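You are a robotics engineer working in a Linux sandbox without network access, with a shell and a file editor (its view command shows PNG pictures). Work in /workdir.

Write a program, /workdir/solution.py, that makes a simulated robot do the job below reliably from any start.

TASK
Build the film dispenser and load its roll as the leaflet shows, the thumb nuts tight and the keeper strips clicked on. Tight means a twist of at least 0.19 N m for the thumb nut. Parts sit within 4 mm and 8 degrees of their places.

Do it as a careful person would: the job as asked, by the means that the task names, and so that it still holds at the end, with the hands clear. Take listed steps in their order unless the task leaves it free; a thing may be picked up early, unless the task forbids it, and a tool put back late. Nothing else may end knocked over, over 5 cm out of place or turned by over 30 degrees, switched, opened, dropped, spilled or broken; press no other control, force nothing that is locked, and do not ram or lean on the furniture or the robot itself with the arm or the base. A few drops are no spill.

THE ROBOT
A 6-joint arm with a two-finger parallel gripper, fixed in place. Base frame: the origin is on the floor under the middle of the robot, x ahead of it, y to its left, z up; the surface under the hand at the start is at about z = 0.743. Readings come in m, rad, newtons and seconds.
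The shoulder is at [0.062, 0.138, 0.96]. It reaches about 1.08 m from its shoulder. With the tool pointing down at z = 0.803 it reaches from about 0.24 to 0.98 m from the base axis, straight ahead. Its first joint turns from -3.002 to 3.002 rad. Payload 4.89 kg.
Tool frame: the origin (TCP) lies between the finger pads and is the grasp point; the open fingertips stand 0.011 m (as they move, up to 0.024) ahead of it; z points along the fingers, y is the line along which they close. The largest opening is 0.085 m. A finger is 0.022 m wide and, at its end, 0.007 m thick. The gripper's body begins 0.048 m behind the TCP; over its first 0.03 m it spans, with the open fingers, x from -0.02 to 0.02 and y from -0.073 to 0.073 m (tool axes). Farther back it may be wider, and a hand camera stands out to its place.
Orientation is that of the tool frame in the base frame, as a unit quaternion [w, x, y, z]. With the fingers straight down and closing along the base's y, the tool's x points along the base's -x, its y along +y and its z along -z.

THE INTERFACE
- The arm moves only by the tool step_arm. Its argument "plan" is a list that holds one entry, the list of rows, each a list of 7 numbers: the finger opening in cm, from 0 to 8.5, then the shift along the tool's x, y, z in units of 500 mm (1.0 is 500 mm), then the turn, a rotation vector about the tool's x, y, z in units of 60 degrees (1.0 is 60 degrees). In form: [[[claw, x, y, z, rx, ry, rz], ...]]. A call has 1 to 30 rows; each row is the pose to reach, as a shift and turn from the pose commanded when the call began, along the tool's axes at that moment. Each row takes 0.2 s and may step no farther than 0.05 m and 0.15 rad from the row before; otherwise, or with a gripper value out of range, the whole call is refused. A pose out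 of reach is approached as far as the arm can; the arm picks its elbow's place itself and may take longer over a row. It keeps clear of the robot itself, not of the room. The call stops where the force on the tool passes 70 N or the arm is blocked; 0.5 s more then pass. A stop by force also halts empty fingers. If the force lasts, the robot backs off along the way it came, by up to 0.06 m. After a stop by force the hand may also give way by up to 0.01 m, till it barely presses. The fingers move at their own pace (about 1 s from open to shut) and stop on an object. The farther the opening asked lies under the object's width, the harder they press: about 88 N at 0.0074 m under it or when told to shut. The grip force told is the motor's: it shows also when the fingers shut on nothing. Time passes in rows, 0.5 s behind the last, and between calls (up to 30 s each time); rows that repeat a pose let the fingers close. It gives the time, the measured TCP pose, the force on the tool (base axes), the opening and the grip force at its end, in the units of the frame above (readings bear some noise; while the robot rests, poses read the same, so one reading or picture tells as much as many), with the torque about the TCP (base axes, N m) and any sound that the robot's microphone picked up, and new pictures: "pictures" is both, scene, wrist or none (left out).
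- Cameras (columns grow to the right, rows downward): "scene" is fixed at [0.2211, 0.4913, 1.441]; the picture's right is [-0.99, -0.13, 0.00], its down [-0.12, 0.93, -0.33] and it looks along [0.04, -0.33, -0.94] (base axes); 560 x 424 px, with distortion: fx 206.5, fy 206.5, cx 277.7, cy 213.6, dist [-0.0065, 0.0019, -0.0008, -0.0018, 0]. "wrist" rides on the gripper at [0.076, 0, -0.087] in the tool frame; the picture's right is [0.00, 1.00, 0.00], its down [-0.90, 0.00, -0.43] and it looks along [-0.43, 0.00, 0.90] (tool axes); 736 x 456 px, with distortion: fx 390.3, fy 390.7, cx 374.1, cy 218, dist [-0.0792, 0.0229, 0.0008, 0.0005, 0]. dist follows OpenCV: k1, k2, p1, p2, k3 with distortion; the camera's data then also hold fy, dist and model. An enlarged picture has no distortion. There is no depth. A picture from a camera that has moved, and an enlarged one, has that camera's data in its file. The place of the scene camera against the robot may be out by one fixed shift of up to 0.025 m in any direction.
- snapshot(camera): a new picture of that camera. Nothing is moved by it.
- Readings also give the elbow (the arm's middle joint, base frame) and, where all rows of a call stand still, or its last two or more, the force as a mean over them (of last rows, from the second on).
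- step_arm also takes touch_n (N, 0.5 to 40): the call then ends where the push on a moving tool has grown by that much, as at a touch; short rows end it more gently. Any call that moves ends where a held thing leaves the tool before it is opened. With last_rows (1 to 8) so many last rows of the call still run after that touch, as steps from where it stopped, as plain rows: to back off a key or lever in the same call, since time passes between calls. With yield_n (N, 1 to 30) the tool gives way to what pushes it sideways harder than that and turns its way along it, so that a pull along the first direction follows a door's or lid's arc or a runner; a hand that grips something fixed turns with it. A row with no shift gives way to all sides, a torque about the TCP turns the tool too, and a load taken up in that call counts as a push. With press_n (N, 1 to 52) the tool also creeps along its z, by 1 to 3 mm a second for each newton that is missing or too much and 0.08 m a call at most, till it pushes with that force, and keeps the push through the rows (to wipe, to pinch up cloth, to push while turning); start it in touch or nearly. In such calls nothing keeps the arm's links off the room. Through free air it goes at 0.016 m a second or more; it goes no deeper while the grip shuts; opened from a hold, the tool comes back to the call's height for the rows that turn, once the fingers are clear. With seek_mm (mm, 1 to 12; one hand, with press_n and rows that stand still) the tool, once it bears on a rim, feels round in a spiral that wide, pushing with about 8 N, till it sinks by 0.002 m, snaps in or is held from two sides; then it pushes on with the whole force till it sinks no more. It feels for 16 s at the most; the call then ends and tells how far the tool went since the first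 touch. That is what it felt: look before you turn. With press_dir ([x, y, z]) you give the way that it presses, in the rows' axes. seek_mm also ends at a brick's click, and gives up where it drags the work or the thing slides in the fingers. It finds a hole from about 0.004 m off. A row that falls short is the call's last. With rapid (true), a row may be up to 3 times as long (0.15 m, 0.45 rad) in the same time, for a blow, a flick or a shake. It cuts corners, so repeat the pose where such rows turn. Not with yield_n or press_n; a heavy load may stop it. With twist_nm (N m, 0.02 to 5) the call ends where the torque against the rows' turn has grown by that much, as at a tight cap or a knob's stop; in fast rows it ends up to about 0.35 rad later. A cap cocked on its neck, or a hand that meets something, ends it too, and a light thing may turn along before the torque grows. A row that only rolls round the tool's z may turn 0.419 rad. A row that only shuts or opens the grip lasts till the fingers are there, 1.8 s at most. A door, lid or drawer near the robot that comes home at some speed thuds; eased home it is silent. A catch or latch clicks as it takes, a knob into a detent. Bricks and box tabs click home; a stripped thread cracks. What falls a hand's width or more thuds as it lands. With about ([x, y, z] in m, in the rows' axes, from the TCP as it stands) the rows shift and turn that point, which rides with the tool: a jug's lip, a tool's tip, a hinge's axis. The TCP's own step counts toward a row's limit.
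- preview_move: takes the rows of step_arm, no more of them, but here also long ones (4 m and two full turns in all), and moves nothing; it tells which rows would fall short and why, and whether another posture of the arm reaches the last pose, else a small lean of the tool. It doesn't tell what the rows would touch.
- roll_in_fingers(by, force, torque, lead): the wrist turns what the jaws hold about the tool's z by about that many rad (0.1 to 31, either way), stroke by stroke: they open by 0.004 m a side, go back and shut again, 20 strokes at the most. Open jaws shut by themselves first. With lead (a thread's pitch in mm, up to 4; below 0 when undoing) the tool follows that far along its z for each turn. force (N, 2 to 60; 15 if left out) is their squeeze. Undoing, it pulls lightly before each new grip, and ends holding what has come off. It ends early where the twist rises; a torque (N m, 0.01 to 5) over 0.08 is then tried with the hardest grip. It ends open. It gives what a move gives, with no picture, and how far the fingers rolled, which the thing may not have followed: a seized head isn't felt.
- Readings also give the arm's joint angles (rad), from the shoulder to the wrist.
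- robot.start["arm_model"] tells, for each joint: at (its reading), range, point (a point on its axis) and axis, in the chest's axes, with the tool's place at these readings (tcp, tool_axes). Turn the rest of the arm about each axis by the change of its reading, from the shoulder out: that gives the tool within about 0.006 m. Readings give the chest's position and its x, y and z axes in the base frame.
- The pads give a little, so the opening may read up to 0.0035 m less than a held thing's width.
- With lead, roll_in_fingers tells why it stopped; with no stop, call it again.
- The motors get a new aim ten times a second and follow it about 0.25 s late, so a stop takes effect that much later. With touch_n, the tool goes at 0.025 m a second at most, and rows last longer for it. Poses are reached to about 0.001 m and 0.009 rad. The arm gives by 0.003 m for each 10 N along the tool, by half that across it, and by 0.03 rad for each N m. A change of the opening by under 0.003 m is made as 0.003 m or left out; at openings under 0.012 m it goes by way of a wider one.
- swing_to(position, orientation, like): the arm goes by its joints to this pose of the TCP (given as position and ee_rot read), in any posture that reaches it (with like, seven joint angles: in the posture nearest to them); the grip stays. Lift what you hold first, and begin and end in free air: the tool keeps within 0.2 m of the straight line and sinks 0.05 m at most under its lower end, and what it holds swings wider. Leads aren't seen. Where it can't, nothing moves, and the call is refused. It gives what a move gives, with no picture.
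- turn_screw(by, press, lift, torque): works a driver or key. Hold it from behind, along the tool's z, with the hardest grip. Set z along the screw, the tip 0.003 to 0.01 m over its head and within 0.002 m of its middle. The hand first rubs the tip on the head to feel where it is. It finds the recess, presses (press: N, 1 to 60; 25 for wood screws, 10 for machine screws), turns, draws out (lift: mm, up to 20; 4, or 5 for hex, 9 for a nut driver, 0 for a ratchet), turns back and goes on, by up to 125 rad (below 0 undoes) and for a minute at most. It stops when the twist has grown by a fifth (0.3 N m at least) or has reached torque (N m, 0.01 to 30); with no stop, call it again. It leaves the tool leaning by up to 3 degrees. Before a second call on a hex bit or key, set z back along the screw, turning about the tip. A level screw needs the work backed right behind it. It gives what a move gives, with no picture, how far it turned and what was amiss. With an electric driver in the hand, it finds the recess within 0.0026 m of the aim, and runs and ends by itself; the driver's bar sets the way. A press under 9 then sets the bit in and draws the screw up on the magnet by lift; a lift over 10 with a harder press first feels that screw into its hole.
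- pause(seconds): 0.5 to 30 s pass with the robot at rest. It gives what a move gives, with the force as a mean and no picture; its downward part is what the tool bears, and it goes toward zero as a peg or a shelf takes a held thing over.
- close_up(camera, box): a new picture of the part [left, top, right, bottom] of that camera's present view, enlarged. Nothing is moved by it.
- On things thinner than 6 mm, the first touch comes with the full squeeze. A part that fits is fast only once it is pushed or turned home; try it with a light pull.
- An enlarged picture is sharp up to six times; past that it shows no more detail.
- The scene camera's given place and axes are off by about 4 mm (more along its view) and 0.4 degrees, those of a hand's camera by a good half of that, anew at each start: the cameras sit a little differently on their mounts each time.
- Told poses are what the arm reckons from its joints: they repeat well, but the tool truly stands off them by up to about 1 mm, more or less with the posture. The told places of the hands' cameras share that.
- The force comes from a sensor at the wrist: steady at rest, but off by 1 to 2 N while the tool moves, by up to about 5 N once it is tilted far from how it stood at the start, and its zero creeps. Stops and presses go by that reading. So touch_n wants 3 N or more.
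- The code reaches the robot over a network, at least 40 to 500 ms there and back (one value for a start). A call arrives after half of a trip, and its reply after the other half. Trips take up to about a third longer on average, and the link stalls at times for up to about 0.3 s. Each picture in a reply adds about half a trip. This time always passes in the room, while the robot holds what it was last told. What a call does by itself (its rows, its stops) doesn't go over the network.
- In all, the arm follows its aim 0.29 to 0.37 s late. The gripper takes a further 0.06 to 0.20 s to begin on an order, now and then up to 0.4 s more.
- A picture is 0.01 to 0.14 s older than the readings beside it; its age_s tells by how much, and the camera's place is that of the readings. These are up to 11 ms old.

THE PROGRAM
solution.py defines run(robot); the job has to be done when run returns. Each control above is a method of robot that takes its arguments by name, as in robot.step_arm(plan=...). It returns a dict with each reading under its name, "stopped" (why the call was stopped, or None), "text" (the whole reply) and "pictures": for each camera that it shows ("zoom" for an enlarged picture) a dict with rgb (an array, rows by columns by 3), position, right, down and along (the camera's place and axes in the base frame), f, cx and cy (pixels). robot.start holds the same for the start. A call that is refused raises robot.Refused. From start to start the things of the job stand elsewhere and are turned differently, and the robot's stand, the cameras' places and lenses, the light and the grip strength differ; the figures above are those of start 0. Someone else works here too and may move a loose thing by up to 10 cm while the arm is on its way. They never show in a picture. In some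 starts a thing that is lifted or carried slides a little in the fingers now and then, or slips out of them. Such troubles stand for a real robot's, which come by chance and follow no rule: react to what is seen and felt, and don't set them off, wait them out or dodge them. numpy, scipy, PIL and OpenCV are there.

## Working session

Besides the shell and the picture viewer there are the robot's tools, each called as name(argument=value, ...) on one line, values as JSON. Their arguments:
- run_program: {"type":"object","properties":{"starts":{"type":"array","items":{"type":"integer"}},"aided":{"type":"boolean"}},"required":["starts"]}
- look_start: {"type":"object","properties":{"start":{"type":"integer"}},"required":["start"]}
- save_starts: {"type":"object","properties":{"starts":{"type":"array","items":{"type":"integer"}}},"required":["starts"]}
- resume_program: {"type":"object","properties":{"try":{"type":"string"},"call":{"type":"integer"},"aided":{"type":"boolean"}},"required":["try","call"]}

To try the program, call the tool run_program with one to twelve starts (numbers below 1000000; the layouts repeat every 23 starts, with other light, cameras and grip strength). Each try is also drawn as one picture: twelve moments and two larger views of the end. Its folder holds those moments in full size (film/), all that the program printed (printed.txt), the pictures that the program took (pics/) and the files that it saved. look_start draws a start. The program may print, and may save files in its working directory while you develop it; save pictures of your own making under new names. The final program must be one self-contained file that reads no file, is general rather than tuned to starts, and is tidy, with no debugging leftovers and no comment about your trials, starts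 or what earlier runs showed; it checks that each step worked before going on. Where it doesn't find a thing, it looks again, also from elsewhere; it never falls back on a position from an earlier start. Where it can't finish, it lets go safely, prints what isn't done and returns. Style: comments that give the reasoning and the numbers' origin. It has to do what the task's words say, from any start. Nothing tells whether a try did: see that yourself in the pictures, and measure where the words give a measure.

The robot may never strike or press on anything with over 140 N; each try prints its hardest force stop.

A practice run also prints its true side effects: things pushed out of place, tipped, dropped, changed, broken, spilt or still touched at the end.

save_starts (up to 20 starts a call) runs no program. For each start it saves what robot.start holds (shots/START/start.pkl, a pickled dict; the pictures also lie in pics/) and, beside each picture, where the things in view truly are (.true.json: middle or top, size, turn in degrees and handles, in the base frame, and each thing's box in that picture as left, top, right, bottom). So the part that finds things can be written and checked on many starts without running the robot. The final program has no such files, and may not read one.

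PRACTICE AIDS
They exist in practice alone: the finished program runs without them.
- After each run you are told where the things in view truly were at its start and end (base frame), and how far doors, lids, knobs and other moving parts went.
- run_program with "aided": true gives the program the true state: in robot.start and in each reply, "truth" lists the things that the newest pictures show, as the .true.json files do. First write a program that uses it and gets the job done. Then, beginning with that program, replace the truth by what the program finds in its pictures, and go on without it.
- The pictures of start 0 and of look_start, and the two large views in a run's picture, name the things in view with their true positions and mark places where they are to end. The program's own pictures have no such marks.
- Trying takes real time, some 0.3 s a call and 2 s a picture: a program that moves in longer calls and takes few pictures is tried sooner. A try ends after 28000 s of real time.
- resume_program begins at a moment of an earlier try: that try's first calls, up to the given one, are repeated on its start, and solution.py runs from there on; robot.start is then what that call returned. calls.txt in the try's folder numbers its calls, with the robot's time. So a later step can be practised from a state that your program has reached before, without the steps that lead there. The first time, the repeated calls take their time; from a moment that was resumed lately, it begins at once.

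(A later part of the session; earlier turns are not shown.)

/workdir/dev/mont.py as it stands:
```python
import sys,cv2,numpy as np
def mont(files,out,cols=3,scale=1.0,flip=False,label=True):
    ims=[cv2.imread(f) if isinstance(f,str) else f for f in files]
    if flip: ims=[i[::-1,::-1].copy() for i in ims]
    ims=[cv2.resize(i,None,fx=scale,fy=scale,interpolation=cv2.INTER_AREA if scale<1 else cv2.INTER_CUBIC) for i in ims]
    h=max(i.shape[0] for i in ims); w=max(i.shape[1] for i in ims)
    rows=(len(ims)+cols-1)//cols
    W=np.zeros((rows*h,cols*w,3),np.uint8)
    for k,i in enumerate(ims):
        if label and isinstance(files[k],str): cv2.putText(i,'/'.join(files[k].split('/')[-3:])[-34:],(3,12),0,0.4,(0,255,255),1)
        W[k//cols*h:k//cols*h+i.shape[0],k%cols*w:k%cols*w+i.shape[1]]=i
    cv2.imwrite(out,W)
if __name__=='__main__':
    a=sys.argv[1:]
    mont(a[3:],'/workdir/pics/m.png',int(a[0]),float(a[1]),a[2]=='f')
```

run_program(starts=[312,314,322,324,325,326,328,329,335,358], aided=true)

```text
start 312: the program ran to its end; ended at 1723 s after 793 calls; force stops 0; side effects: none; picture: runs/047_start312/film.png
truly, at the start (base frame, m): dispenser base middle [0.61, -0.298, 0.761], turned -128.0 degrees; side cheek middle [0.786, -0.144, 0.768], turned -129.0 degrees; side cheek middle [0.96, -0.1, 0.768], turned 156.0 degrees; cradle roller middle [0.543, -0.74, 0.762], turned 129.0 degrees; guide bar middle [0.384, -0.501, 0.763], turned -139.0 degrees; cradle roller middle [0.282, -0.41, 0.757], turned -120.0 degrees; guide bar middle [0.416, -0.538, 0.763], turned -139.0 degrees; narrow film roll middle [0.657, -0.492, 0.767], turned -123.0 degrees; dish post middle [0.89, 0.022, 0.764], turned 67.0 degrees;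 cup dish middle [0.7, -0.035, 0.757], turned 5.0 degrees; thumb nut middle [0.765, 0.059, 0.755], turned 52.0 degrees; thumb nut middle [0.961, 0.047, 0.755], turned -33.0 degrees; thumb nut middle [0.885, -0.035, 0.755], turned -89.0 degrees; thumb nut middle [0.832, 0.08, 0.755], turned -173.0 degrees; keeper strip middle [0.566, -0.096, 0.752], turned -43.0 degrees; keeper strip middle [0.456, -0.248, 0.752], turned -39.0 degrees
truly, at the end (base frame, m): dispenser base middle [0.61, -0.297, 0.761], turned -128.0 degrees; side cheek middle [0.709, -0.231, 0.778], turned 52.0 degrees; side cheek middle [0.569, -0.408, 0.778], turned -129.0 degrees; cradle roller middle [0.623, -0.307, 0.781], turned -128.0 degrees; guide bar middle [0.601, -0.289, 0.786], turned -128.0 degrees; cradle roller middle [0.655, -0.333, 0.781], turned -128.0 degrees; guide bar middle [0.678, -0.351, 0.786], turned -128.0 degrees; narrow film roll middle [0.64, -0.319, 0.805], turned -128.0 degrees; dish post middle [0.557, -0.255, 0.774], turned 44.0 degrees; cup dish middle [0.557, -0.254, 0.798], turned -18.0 degrees; thumb nut middle [0.536, -0.399, 0.769], turned -44.0 degrees; thumb nut middle [0.586, -0.439, 0.769], turned -123.0 degrees; thumb nut middle [0.742, -0.24, 0.769], turned -140.0 degrees; thumb nut middle [0.692, -0.201, 0.769], turned 118.0 degrees; keeper strip middle [0.693, -0.252, 0.801], turned -128.0 degrees; keeper strip middle [0.586, -0.387, 0.801], turned 51.0 degrees
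left cheek: the cheek has been moved
The dispenser is built and loaded.
calls 793 clock 1722.3 wall 1282 cpu 134

start 314: the program ran to its end; ended at 1522 s after 691 calls; force stops 0; side effects: none; picture: runs/047_start314/film.png
truly, at the start (base frame, m): dispenser base middle [0.574, 0.412, 0.755], turned -44.0 degrees; side cheek middle [0.453, 0.63, 0.762], turned 126.0 degrees; side cheek middle [0.331, 0.759, 0.762], turned 167.0 degrees; cradle roller middle [0.793, 0.218, 0.762], turned -47.0 degrees; guide bar middle [0.636, 0.157, 0.746], turned -41.0 degrees; cradle roller middle [0.834, 0.257, 0.762], turned -47.0 degrees; guide bar middle [0.765, 0.132, 0.756], turned 121.0 degrees; narrow film roll middle [1.004, 0.268, 0.762], turned 100.0 degrees; dish post middle [0.233, 0.549, 0.758], turned 2.0 degrees; cup dish middle [0.231, 0.651, 0.751], turned -54.0 degrees; thumb nut middle [0.643, 0.566, 0.748], turned 10.0 degrees; thumb nut middle [0.325, 0.567, 0.748], turned -50.0 degrees; thumb nut middle [0.434, 0.728, 0.748], turned 67.0 degrees; thumb nut middle [0.275, 0.464, 0.748], turned -3.0 degrees; keeper strip middle [0.455, 0.297, 0.746], turned -107.0 degrees; keeper strip middle [0.597, 0.143, 0.746], turned 44.0 degrees
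truly, at the end (base frame, m): dispenser base middle [0.575, 0.416, 0.755], turned -44.0 degrees; side cheek middle [0.515, 0.528, 0.773], turned 136.0 degrees; side cheek middle [0.689, 0.362, 0.773], turned -44.0 degrees; guide bar middle [0.566, 0.407, 0.782], turned 136.0 degrees; cradle roller middle [0.587, 0.429, 0.776], turned -44.0 degrees; guide bar middle [0.639, 0.483, 0.782], turned 136.0 degrees; narrow film roll middle [0.603, 0.444, 0.803], turned 136.0 degrees; dish post middle [0.524, 0.363, 0.769], turned -27.0 degrees; cup dish middle [0.524, 0.363, 0.794], turned -83.0 degrees; thumb nut middle [0.528, 0.563, 0.764], turned 103.0 degrees; thumb nut middle [0.676, 0.326, 0.764], turned -32.0 degrees; thumb nut middle [0.723, 0.375, 0.764], turned 86.0 degrees; thumb nut middle [0.48, 0.514, 0.764], turned 76.0 degrees; keeper strip middle [0.535, 0.509, 0.798], turned -44.0 degrees; keeper strip middle [0.668, 0.381, 0.798], turned 136.0 degrees; leaflet middle [0.725, 0.721, 0.878], turned -41.0 degrees
The dispenser is built and loaded.
calls 691 clock 1521.6 wall 1214 cpu 124

start 322: the program ran to its end; ended at 1384 s after 679 calls; force stops 0; side effects: none; picture: runs/047_start322/film.png
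truly, at the start (base frame, m): dispenser base middle [0.573, 0.339, 0.758], turned -47.0 degrees; side cheek middle [0.459, 0.551, 0.764], turned -130.0 degrees; side cheek middle [0.445, 0.708, 0.764], turned -57.0 degrees; cradle roller middle [0.792, 0.083, 0.764], turned -45.0 degrees; guide bar middle [0.717, 0.007, 0.759], turned -45.0 degrees; cradle roller middle [0.835, 0.127, 0.764], turned -45.0 degrees; guide bar middle [0.752, 0.043, 0.759], turned -45.0 degrees; narrow film roll middle [0.793, 0.375, 0.764], turned -48.0 degrees; dish post middle [0.388, 0.749, 0.761], turned 160.0 degrees; cup dish middle [0.319, 0.371, 0.754], turned -36.0 degrees; thumb nut middle [0.28, 0.695, 0.751], turned -57.0 degrees; thumb nut middle [0.284, 0.456, 0.751], turned 172.0 degrees; thumb nut middle [0.573, 0.597, 0.751], turned 11.0 degrees; thumb nut middle [0.217, 0.521, 0.751], turned 29.0 degrees; keeper strip middle [0.314, 0.571, 0.749], turned 132.0 degrees; keeper strip middle [0.538, 0.147, 0.749], turned 35.0 degrees
truly, at the end (base frame, m): dispenser base middle [0.572, 0.339, 0.758], turned -47.0 degrees; side cheek middle [0.522, 0.445, 0.775], turned 133.0 degrees; side cheek middle [0.676, 0.282, 0.775], turned -47.0 degrees; guide bar middle [0.564, 0.329, 0.783], turned -47.0 degrees; cradle roller middle [0.585, 0.35, 0.777], turned -47.0 degrees; guide bar middle [0.636, 0.397, 0.783], turned -47.0 degrees; narrow film roll middle [0.599, 0.364, 0.802], turned -47.0 degrees; dish post middle [0.523, 0.293, 0.771], turned 114.0 degrees; cup dish middle [0.523, 0.292, 0.794], turned -68.0 degrees; thumb nut middle [0.49, 0.434, 0.766], turned 143.0 degrees; thumb nut middle [0.708, 0.293, 0.766], turned 7.0 degrees; thumb nut middle [0.662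, 0.25, 0.766], turned -155.0 degrees; thumb nut middle [0.536, 0.478, 0.766], turned -145.0 degrees; keeper strip middle [0.54, 0.426, 0.798], turned 133.0 degrees; keeper strip middle [0.658, 0.301, 0.798], turned 133.0 degrees; leaflet middle [0.758, 0.626, 0.872], turned -49.0 degrees
The dispenser is built and loaded.
calls 679 clock 1383.9 wall 1162 cpu 118

start 324: the program ran to its end; ended at 697 s after 388 calls; force stops 0; side effects: none; picture: runs/047_start324/film.png
truly, at the start (base frame, m): dispenser base middle [0.635, 0.281, 0.758], turned -51.0 degrees; side cheek middle [0.446, 0.495, 0.765], turned -167.0 degrees; side cheek middle [0.499, 0.63, 0.765], turned 48.0 degrees; cradle roller middle [0.854, 0.076, 0.764], turned -36.0 degrees; guide bar middle [0.669, 0.005, 0.749], turned -34.0 degrees; cradle roller middle [0.888, 0.123, 0.764], turned -36.0 degrees; guide bar middle [0.823, 0.032, 0.759], turned -36.0 degrees; narrow film roll middle [0.987, 0.241, 0.767], turned 22.0 degrees; dish post middle [0.29, 0.586, 0.761], turned -89.0 degrees; cup dish middle [0.341, 0.434, 0.754], turned -117.0 degrees; thumb nut middle [0.255, 0.512, 0.752], turned -155.0 degrees; thumb nut middle [0.357, 0.57, 0.752], turned 123.0 degrees; thumb nut middle [0.337, 0.612, 0.752], turned 145.0 degrees; thumb nut middle [0.41, 0.604, 0.752], turned 75.0 degrees; keeper strip middle [0.439, 0.242, 0.749], turned 15.0 degrees; keeper strip middle [0.571, 0.108, 0.749], turned 45.0 degrees
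truly, at the end (base frame, m): dispenser base middle [0.635, 0.281, 0.758], turned -51.0 degrees; side cheek middle [0.592, 0.392, 0.775], turned 129.0 degrees; side cheek middle [0.735, 0.217, 0.775], turned -51.0 degrees; cradle roller middle [0.854, 0.076, 0.764], turned -36.0 degrees; guide bar middle [0.669, 0.005, 0.749], turned -34.0 degrees; cradle roller middle [0.888, 0.123, 0.764], turned -36.0 degrees; guide bar middle [0.823, 0.032, 0.759], turned -36.0 degrees; narrow film roll middle [0.987, 0.241, 0.767], turned 22.0 degrees; dish post middle [0.29, 0.586, 0.761], turned -89.0 degrees; cup dish middle [0.341, 0.434, 0.754], turned -117.0 degrees; thumb nut middle [0.558, 0.383, 0.767], turned 54.0 degrees; thumb nut middle [0.357, 0.57, 0.752], turned 123.0 degrees; thumb nut middle [0.575, 0.27, 0.766], turned 102.0 degrees; thumb nut middle [0.607, 0.423, 0.767], turned -59.0 degrees; keeper strip middle [0.439, 0.242, 0.749], turned 15.0 degrees; keeper strip middle [0.571, 0.108, 0.749], turned 45.0 degrees
rear right nut: the nut slipped out of the fingers
rear right nut: the fingers met something
rear right nut: the fingers met something
rear right nut: the fingers met something
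rear right nut: the fingers met something
rear right nut: the fingers met something
rear right nut: the fingers met something
rear right nut: the fingers met something
rear right nut: the fingers met something
rear right nut: the fingers met something
rear right nut: giving up
Not done: rear right nut, front right nut, rear roller, front roller, rear bar, front bar, left keeper, right keeper, film roll, post, dish
calls 388 clock 697.2 wall 604 cpu 86

start 325: the program ran to its end; ended at 1372 s after 719 calls; force stops 0; side effects: none; picture: runs/047_start325/film.png
truly, at the start (base frame, m): dispenser base middle [0.606, 0.461, 0.759], turned -36.0 degrees; side cheek middle [0.419, 0.787, 0.766], turned 20.0 degrees; side cheek middle [0.203, 0.797, 0.766], turned 75.0 degrees; cradle roller middle [0.734, 0.15, 0.754], turned -43.0 degrees; guide bar middle [0.801, 0.188, 0.758], turned -36.0 degrees; cradle roller middle [0.91, 0.251, 0.764], turned -36.0 degrees; guide bar middle [0.827, 0.223, 0.758], turned -36.0 degrees; narrow film roll middle [0.925, 0.359, 0.774], turned -36.0 degrees; dish post middle [0.342, 0.583, 0.762], turned 131.0 degrees; cup dish middle [0.276, 0.502, 0.755], turned 92.0 degrees; thumb nut middle [0.354, 0.413, 0.752], turned -34.0 degrees; thumb nut middle [0.399, 0.602, 0.752], turned -138.0 degrees; thumb nut middle [0.297, 0.697, 0.752], turned 88.0 degrees; keeper strip middle [0.421, 0.408, 0.749], turned 50.0 degrees; keeper strip middle [0.529, 0.296, 0.749], turned 51.0 degrees
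truly, at the end (base frame, m): dispenser base middle [0.606, 0.462, 0.759], turned -36.0 degrees; side cheek middle [0.727, 0.422, 0.777], turned -36.0 degrees; side cheek middle [0.532, 0.565, 0.777], turned 144.0 degrees; cradle roller middle [0.617, 0.476, 0.78], turned -36.0 degrees; guide bar middle [0.599, 0.45, 0.786], turned -36.0 degrees; guide bar middle [0.661, 0.536, 0.786], turned -36.0 degrees; narrow film roll middle [0.629, 0.494, 0.807], turned -36.0 degrees; dish post middle [0.563, 0.403, 0.773], turned 109.0 degrees; cup dish middle [0.563, 0.403, 0.798], turned 71.0 degrees; thumb nut middle [0.759, 0.441, 0.768], turned 140.0 degrees; thumb nut middle [0.719, 0.386, 0.768], turned 127.0 degrees; thumb nut middle [0.5, 0.546, 0.768], turned 75.0 degrees; thumb nut middle [0.54, 0.601, 0.768], turned -76.0 degrees; keeper strip middle [0.704, 0.439, 0.801], turned 144.0 degrees; keeper strip middle [0.555, 0.548, 0.801], turned 144.0 degrees; leaflet middle [0.806, 0.691, 0.877], turned -31.0 degrees
The dispenser is built and loaded.
calls 719 clock 1371.7 wall 1184 cpu 124

start 326: the program ran to its end; ended at 1428 s after 690 calls; force stops 0; side effects: none; picture: runs/047_start326/film.png
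truly, at the start (base frame, m): dispenser base middle [0.633, 0.393, 0.759], turned -49.0 degrees; side cheek middle [0.57, 0.633, 0.766], turned -73.0 degrees; side cheek middle [0.536, 0.813, 0.766], turned 116.0 degrees; cradle roller middle [0.846, 0.149, 0.766], turned -38.0 degrees; guide bar middle [0.783, 0.068, 0.76], turned -38.0 degrees; cradle roller middle [0.882, 0.195, 0.766], turned -38.0 degrees; guide bar middle [0.812, 0.106, 0.76], turned -38.0 degrees; narrow film roll middle [0.99, 0.284, 0.769], turned 24.0 degrees; dish post middle [0.358, 0.587, 0.762], turned 147.0 degrees; cup dish middle [0.411, 0.67, 0.755], turned -70.0 degrees; thumb nut middle [0.279, 0.73, 0.752], turned -103.0 degrees; thumb nut middle [0.779, 0.484, 0.752], turned -16.0 degrees; thumb nut middle [0.283, 0.614, 0.752], turned 122.0 degrees; thumb nut middle [0.455, 0.862, 0.752], turned 144.0 degrees; keeper strip middle [0.367, 0.462, 0.749], turned -136.0 degrees; keeper strip middle [0.602, 0.169, 0.749], turned -143.0 degrees
truly, at the end (base frame, m): dispenser base middle [0.637, 0.392, 0.759], turned -50.0 degrees; side cheek middle [0.589, 0.51, 0.777], turned 130.0 degrees; side cheek middle [0.745, 0.324, 0.777], turned -50.0 degrees; guide bar middle [0.627, 0.383, 0.786], turned -50.0 degrees; cradle roller middle [0.651, 0.402, 0.78], turned -50.0 degrees; guide bar middle [0.709, 0.451, 0.786], turned -50.0 degrees; narrow film roll middle [0.668, 0.416, 0.807], turned -50.0 degrees; dish post middle [0.58, 0.344, 0.773], turned 128.0 degrees; cup dish middle [0.581, 0.344, 0.799], turned -90.0 degrees; thumb nut middle [0.553, 0.499, 0.768], turned 162.0 degrees; thumb nut middle [0.782, 0.335, 0.768], turned -133.0 degrees; thumb nut middle [0.605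, 0.544, 0.768], turned 36.0 degrees; thumb nut middle [0.729, 0.29, 0.768], turned -10.0 degrees; keeper strip middle [0.727, 0.346, 0.802], turned -50.0 degrees; keeper strip middle [0.607, 0.488, 0.802], turned -50.0 degrees; leaflet middle [0.885, 0.59, 0.87], turned -53.0 degrees
The dispenser is built and loaded.
calls 690 clock 1427.7 wall 1209 cpu 120

start 328: the program ran to its end; ended at 1493 s after 751 calls; force stops 0; side effects: none; picture: runs/047_start328/film.png
truly, at the start (base frame, m): dispenser base middle [0.585, 0.418, 0.75], turned -45.0 degrees; side cheek middle [0.285, 0.558, 0.757], turned 127.0 degrees; side cheek middle [0.514, 0.757, 0.757], turned -65.0 degrees; cradle roller middle [0.817, 0.169, 0.755], turned -27.0 degrees; guide bar middle [0.764, 0.048, 0.74], turned 158.0 degrees; cradle roller middle [0.843, 0.22, 0.755], turned -27.0 degrees; guide bar middle [0.793, 0.122, 0.749], turned -27.0 degrees; narrow film roll middle [1.009, 0.361, 0.757], turned -8.0 degrees; dish post middle [0.447, 0.58, 0.753], turned -170.0 degrees; cup dish middle [0.292, 0.75, 0.746], turned 74.0 degrees; thumb nut middle [0.574, 0.656, 0.742], turned -105.0 degrees; thumb nut middle [0.236, 0.633, 0.742], turned 176.0 degrees; thumb nut middle [0.621, 0.608, 0.742], turned -171.0 degrees; thumb nut middle [0.136, 0.672, 0.742], turned -152.0 degrees; keeper strip middle [0.358, 0.39, 0.74], turned 53.0 degrees; keeper strip middle [0.486, 0.276, 0.74], turned -117.0 degrees
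truly, at the end (base frame, m): dispenser base middle [0.584, 0.417, 0.75], turned -45.0 degrees; side cheek middle [0.522, 0.536, 0.769], turned 135.0 degrees; side cheek middle [0.704, 0.357, 0.769], turned -45.0 degrees; guide bar middle [0.574, 0.406, 0.778], turned 135.0 degrees; cradle roller middle [0.598, 0.43, 0.772], turned -45.0 degrees; guide bar middle [0.652, 0.487, 0.778], turned -44.0 degrees; narrow film roll middle [0.614, 0.446, 0.8], turned -45.0 degrees; dish post middle [0.53, 0.361, 0.765], turned 175.0 degrees; cup dish middle [0.53, 0.361, 0.791], turned 44.0 degrees; thumb nut middle [0.536, 0.573, 0.759], turned 49.0 degrees; thumb nut middle [0.69, 0.32, 0.759], turned 11.0 degrees; thumb nut middle [0.741, 0.372, 0.759], turned -47.0 degrees; thumb nut middle [0.485, 0.521, 0.759], turned -37.0 degrees; keeper strip middle [0.683, 0.378, 0.795], turned 135.0 degrees; keeper strip middle [0.543, 0.515, 0.795], turned -45.0 degrees; leaflet middle [0.829, 0.656, 0.872], turned -43.0 degrees
front left nut: the nut has been moved
rear right nut: the nut slipped out of the fingers
The dispenser is built and loaded.
calls 751 clock 1493.2 wall 1206 cpu 131

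start 329: the program ran to its end; ended at 1366 s after 685 calls; force stops 0; side effects: none; picture: runs/047_start329/film.png
truly, at the start (base frame, m): dispenser base middle [0.72, 0.344, 0.758], turned -51.0 degrees; side cheek middle [0.563, 0.563, 0.765], turned -171.0 degrees; side cheek middle [0.461, 0.658, 0.765], turned -63.0 degrees; cradle roller middle [0.938, 0.067, 0.764], turned -34.0 degrees; guide bar middle [0.796, -0.037, 0.749], turned 120.0 degrees; cradle roller middle [0.968, 0.113, 0.764], turned -34.0 degrees; guide bar middle [0.909, 0.024, 0.759], turned -34.0 degrees; narrow film roll middle [1.062, 0.234, 0.767], turned 41.0 degrees; dish post middle [0.631, 0.678, 0.761], turned 146.0 degrees; cup dish middle [0.443, 0.41, 0.755], turned -103.0 degrees; thumb nut middle [0.516, 0.364, 0.752], turned 99.0 degrees; thumb nut middle [0.331, 0.514, 0.752], turned 172.0 degrees; thumb nut middle [0.542, 0.443, 0.752], turned -163.0 degrees; thumb nut middle [0.393, 0.569, 0.752], turned 129.0 degrees; keeper strip middle [0.566, 0.26, 0.749], turned 13.0 degrees; keeper strip middle [0.685, 0.118, 0.749], turned 19.0 degrees
truly, at the end (base frame, m): dispenser base middle [0.72, 0.343, 0.758], turned -51.0 degrees; side cheek middle [0.677, 0.454, 0.775], turned 129.0 degrees; side cheek middle [0.82, 0.278, 0.775], turned -51.0 degrees; cradle roller middle [0.765, 0.379, 0.778], turned -51.0 degrees; guide bar middle [0.71, 0.335, 0.784], turned 129.0 degrees; cradle roller middle [0.733, 0.353, 0.778], turned -51.0 degrees; guide bar middle [0.787, 0.398, 0.784], turned -51.0 degrees; narrow film roll middle [0.749, 0.366, 0.803], turned -51.0 degrees; dish post middle [0.667, 0.3, 0.772], turned 111.0 degrees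; cup dish middle [0.667, 0.3, 0.795], turned -124.0 degrees; thumb nut middle [0.804, 0.248, 0.767], turned -169.0 degrees; thumb nut middle [0.853, 0.288, 0.767], turned -113.0 degrees; thumb nut middle [0.693, 0.485, 0.767], turned -56.0 degrees; thumb nut middle [0.643, 0.445, 0.767], turned -136.0 degrees; keeper strip middle [0.803, 0.299, 0.798], turned -51.0 degrees; keeper strip middle [0.694, 0.434, 0.798], turned 129.0 degrees
The dispenser is built and loaded.
calls 685 clock 1366.2 wall 1161 cpu 115

start 335: the program ran to its end; ended at 1434 s after 776 calls; force stops 0; side effects: none; picture: runs/047_start335/film.png
truly, at the start (base frame, m): dispenser base middle [0.61, -0.298, 0.761], turned -128.0 degrees; side cheek middle [0.786, -0.144, 0.768], turned -129.0 degrees; side cheek middle [0.96, -0.1, 0.768], turned 156.0 degrees; cradle roller middle [0.543, -0.74, 0.762], turned 129.0 degrees; guide bar middle [0.384, -0.501, 0.763], turned -139.0 degrees; cradle roller middle [0.282, -0.41, 0.757], turned -120.0 degrees; guide bar middle [0.416, -0.538, 0.763], turned -139.0 degrees; narrow film roll middle [0.657, -0.492, 0.767], turned -123.0 degrees; dish post middle [0.89, 0.022, 0.764], turned 67.0 degrees; cup dish middle [0.7, -0.035, 0.757], turned 5.0 degrees; thumb nut middle [0.765, 0.059, 0.755], turned 52.0 degrees; thumb nut middle [0.961, 0.047, 0.755], turned -33.0 degrees; thumb nut middle [0.885, -0.035, 0.755], turned -89.0 degrees; thumb nut middle [0.832, 0.08, 0.755], turned -173.0 degrees; keeper strip middle [0.566, -0.096, 0.752], turned -43.0 degrees; keeper strip middle [0.456, -0.248, 0.752], turned -39.0 degrees
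truly, at the end (base frame, m): dispenser base middle [0.61, -0.298, 0.761], turned -128.0 degrees; side cheek middle [0.708, -0.232, 0.778], turned 52.0 degrees; side cheek middle [0.57, -0.408, 0.778], turned -128.0 degrees; cradle roller middle [0.622, -0.308, 0.781], turned -128.0 degrees; guide bar middle [0.599, -0.29, 0.786], turned -128.0 degrees; cradle roller middle [0.654, -0.333, 0.781], turned -128.0 degrees; guide bar middle [0.677, -0.351, 0.786], turned -128.0 degrees; narrow film roll middle [0.638, -0.32, 0.806], turned -128.0 degrees; dish post middle [0.556, -0.256, 0.774], turned 44.0 degrees; cup dish middle [0.556, -0.256, 0.798], turned -18.0 degrees; thumb nut middle [0.536, -0.4, 0.769], turned -42.0 degrees; thumb nut middle [0.586, -0.439, 0.769], turned -151.0 degrees; thumb nut middle [0.741, -0.24, 0.769], turned -137.0 degrees; thumb nut middle [0.691, -0.201, 0.769], turned 128.0 degrees; keeper strip middle [0.692, -0.253, 0.801], turned -128.0 degrees; keeper strip middle [0.586, -0.387, 0.801], turned 52.0 degrees
The dispenser is built and loaded.
calls 776 clock 1433.8 wall 1123 cpu 138

start 358: the program ran to its end; ended at 1597 s after 865 calls; force stops 0; side effects: none; picture: runs/047_start358/film.png
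truly, at the start (base frame, m): dispenser base middle [0.61, -0.298, 0.761], turned -128.0 degrees; side cheek middle [0.786, -0.144, 0.768], turned -129.0 degrees; side cheek middle [0.96, -0.1, 0.768], turned 156.0 degrees; cradle roller middle [0.543, -0.74, 0.762], turned 129.0 degrees; guide bar middle [0.384, -0.501, 0.763], turned -139.0 degrees; cradle roller middle [0.282, -0.41, 0.757], turned -120.0 degrees; guide bar middle [0.416, -0.538, 0.763], turned -139.0 degrees; narrow film roll middle [0.657, -0.492, 0.767], turned -123.0 degrees; dish post middle [0.89, 0.022, 0.764], turned 67.0 degrees; cup dish middle [0.7, -0.035, 0.757], turned 5.0 degrees; thumb nut middle [0.765, 0.059, 0.755], turned 52.0 degrees; thumb nut middle [0.961, 0.047, 0.755], turned -33.0 degrees; thumb nut middle [0.885, -0.035, 0.755], turned -89.0 degrees; thumb nut middle [0.832, 0.08, 0.755], turned -173.0 degrees; keeper strip middle [0.566, -0.096, 0.752], turned -43.0 degrees; keeper strip middle [0.456, -0.248, 0.752], turned -39.0 degrees
truly, at the end (base frame, m): dispenser base middle [0.611, -0.299, 0.761], turned -129.0 degrees; side cheek middle [0.71, -0.234, 0.778], turned 51.0 degrees; side cheek middle [0.569, -0.409, 0.778], turned -129.0 degrees; cradle roller middle [0.624, -0.309, 0.781], turned -129.0 degrees; guide bar middle [0.601, -0.291, 0.786], turned -129.0 degrees; guide bar middle [0.678, -0.353, 0.786], turned -129.0 degrees; narrow film roll middle [0.64, -0.322, 0.805], turned -129.0 degrees; dish post middle [0.558, -0.256, 0.774], turned 43.0 degrees; cup dish middle [0.558, -0.256, 0.798], turned -18.0 degrees; thumb nut middle [0.586, -0.44, 0.769], turned -56.0 degrees; thumb nut middle [0.693, -0.203, 0.769], turned -103.0 degrees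; thumb nut middle [0.743, -0.243, 0.769], turned -145.0 degrees; thumb nut middle [0.536, -0.401, 0.769], turned 153.0 degrees; keeper strip middle [0.694, -0.255, 0.801], turned -129.0 degrees; keeper strip middle [0.586, -0.389, 0.801], turned 51.0 degrees; leaflet middle [0.869, -0.503, 0.883], turned -132.0 degrees
front left nut: the nut slipped out of the fingers
front right nut: the nut slipped out of the fingers
film roll: the roll is not where it seemed to be
The dispenser is built and loaded.
calls 865 clock 1596.5 wall 1288 cpu 161
```

```bash
cd /workdir; awk '/slipped/{f=1} f' runs/047_start324/log.txt | head -30 | cut -c1-175; n=$(awk '/slipped/{f=1} f' runs/047_start324/log.txt | grep last_look | head -1 | sed 's/\[\([0-9]*\).*/\1/'); echo $n; python3 dev/mont.py 2 1 f $(ls runs/047_start324/o*.jpg | awk -v n=$n '{s=substr($0,length($0)-7,4)+0} s>n-6 && s<=n' | tail -2)
```

```text
[267 515s] PRINT rear right nut: the nut slipped out of the fingers
[270 518s]  grip nut [571.4 269.5 761.5] r 0.58 cost 0.2 fits 1 lean 0 roll 1.0 open+18 t 0.5
[275 526s]   fit fit_closely nut 0.42/0.63 n 114 [  0.7   0.1  -0.6 -37.6  44.5   0. ] err [-2.9 -0.3 -5.1] tilt 90 pic [273, 275]
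[275 526s]  grip nut [574.3 269.7 765. ] r 0.58 cost 13.1 fits 0 lean 44 roll 0.0 open+18 t 0.1
[278 534s]   fit last_look nut 0.93/0.97 n 80 [0.2 1.2 0.  0.  0.  0. ] err [ 1.   0.3 -1. ] tilt 90 pic [278]
[283 541s]    step_arm {'touch_n': 6} [558.5 265.6 788.5] F [-2.2  0.3  3.8] Mz -0.09 w 0.0421 0.4 ['stopped in row 1: the force on the tool changed by as much as was asked; t
[284 542s] PRINT rear right nut: the fingers met something
[284 542s]  grip nut [574.3 269.7 765. ] r 0.58 cost 14.5 fits 0 lean 44 roll 0.0 open+18 t 0.1
[289 548s]   fit fit_closely nut 0.79/0.83 n 133 [-0.1  0.   0.4 11.8 -0.1  2.2] err [-0.2  0.4 -0.6] tilt 90 pic [287, 289]
[289 548s]  grip nut [574.3 269.8 765.3] r 0.58 cost 14.4 fits 0 lean 44 roll 0.0 open+18 t 0.1
[292 555s]   fit last_look nut 0.93/0.95 n 81 [-0.2  1.2  0.   0.   0.   0. ] err [ 0.9  0.8 -0.7] tilt 90 pic [292]
[294 559s]    step_arm {'touch_n': 6} [558.5 266.4 788.4] F [-1.6 -0.3  4.1] Mz -0.01 w 0.0416 0.3 ['stopped in row 1: the force on the tool changed by as much as was asked; t
[295 560s] PRINT rear right nut: the fingers met something
[295 560s]  grip nut [574.3 269.8 765.3] r 0.58 cost 15.8 fits 0 lean 44 roll 0.0 open+18 t 0.1
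[300 566s]   fit fit_closely nut 0.79/0.82 n 130 [ 0.   0.1 -0.5  5.9  0.  -1.2] err [-0.1  0.4 -1.2] tilt 90 pic [298, 300]
[300 566s]  grip nut [574.3 269.8 764.8] r 0.58 cost 16.1 fits 0 lean 44 roll 0.0 open+18 t 0.1
[303 572s]   fit last_look nut 0.87/0.94 n 79 [0.2 1.7 0.  0.  0.  0. ] err [ 1.5  0.6 -1.2] tilt 90 pic [303]
[305 576s]    step_arm {'touch_n': 6} [559.8 266.2 788.3] F [-1.9  0.8  3.1] Mz -0.13 w 0.0423 0.0 ['stopped in row 1: the force on the tool changed by as much as was asked; t
[306 577s] PRINT rear right nut: the fingers met something
[306 577s]  grip nut [574.3 269.8 764.8] r 0.58 cost 17.5 fits 0 lean 44 roll 0.0 open+18 t 0.1
[311 582s]   fit fit_closely nut 0.78/0.83 n 129 [ 0.2  0.1 -0.5  3.6 -0.1  2.2] err [-0.   0.2 -1.6] tilt 90 pic [309, 311]
[311 582s]  grip nut [574.4 269.6 764.6] r 0.58 cost 17.8 fits 0 lean 44 roll 0.0 open+18 t 0.1
[314 589s]   fit last_look nut 0.89/0.93 n 76 [-0.2  2.6  0.   0.   0.   0. ] err [ 2.4  0.9 -1.4] tilt 90 pic [314]
[319 596s]    step_arm {'touch_n': 6} [559.8 267.2 788.6] F [-1.  -0.1  3.2] Mz -0.01 w 0.0421 0.4 ['stopped in row 1: the force on the tool changed by as much as was asked; t
[320 597s] PRINT rear right nut: the fingers met something
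[320 597s]  grip nut [574.4 269.6 764.6] r 0.58 cost 19.1 fits 0 lean 44 roll 0.0 open+18 t 0.1
[325 602s]   fit fit_closely nut 0.76/0.83 n 133 [-0.1 -0.2  0.6  3.6  0.   0.7] err [-0.3  0.3 -0.8] tilt 90 pic [323, 325]
[325 602s]  grip nut [574.2 269.7 765.1] r 0.58 cost 18.5 fits 0 lean 44 roll 0.0 open+18 t 0.1
[328 610s]   fit last_look nut 0.91/0.96 n 80 [0.1 1.4 0.  0.  0.  0. ] err [ 1.1  0.5 -0.9] tilt 90 pic [328]
[333 617s]    step_arm {'touch_n': 6} [559.6 266.1 788.2] F [-1.4  0.7  3.5] Mz -0.1 w 0.0423 0.1 ['stopped in row 1: the force on the tool changed by as much as was asked; th
278
```

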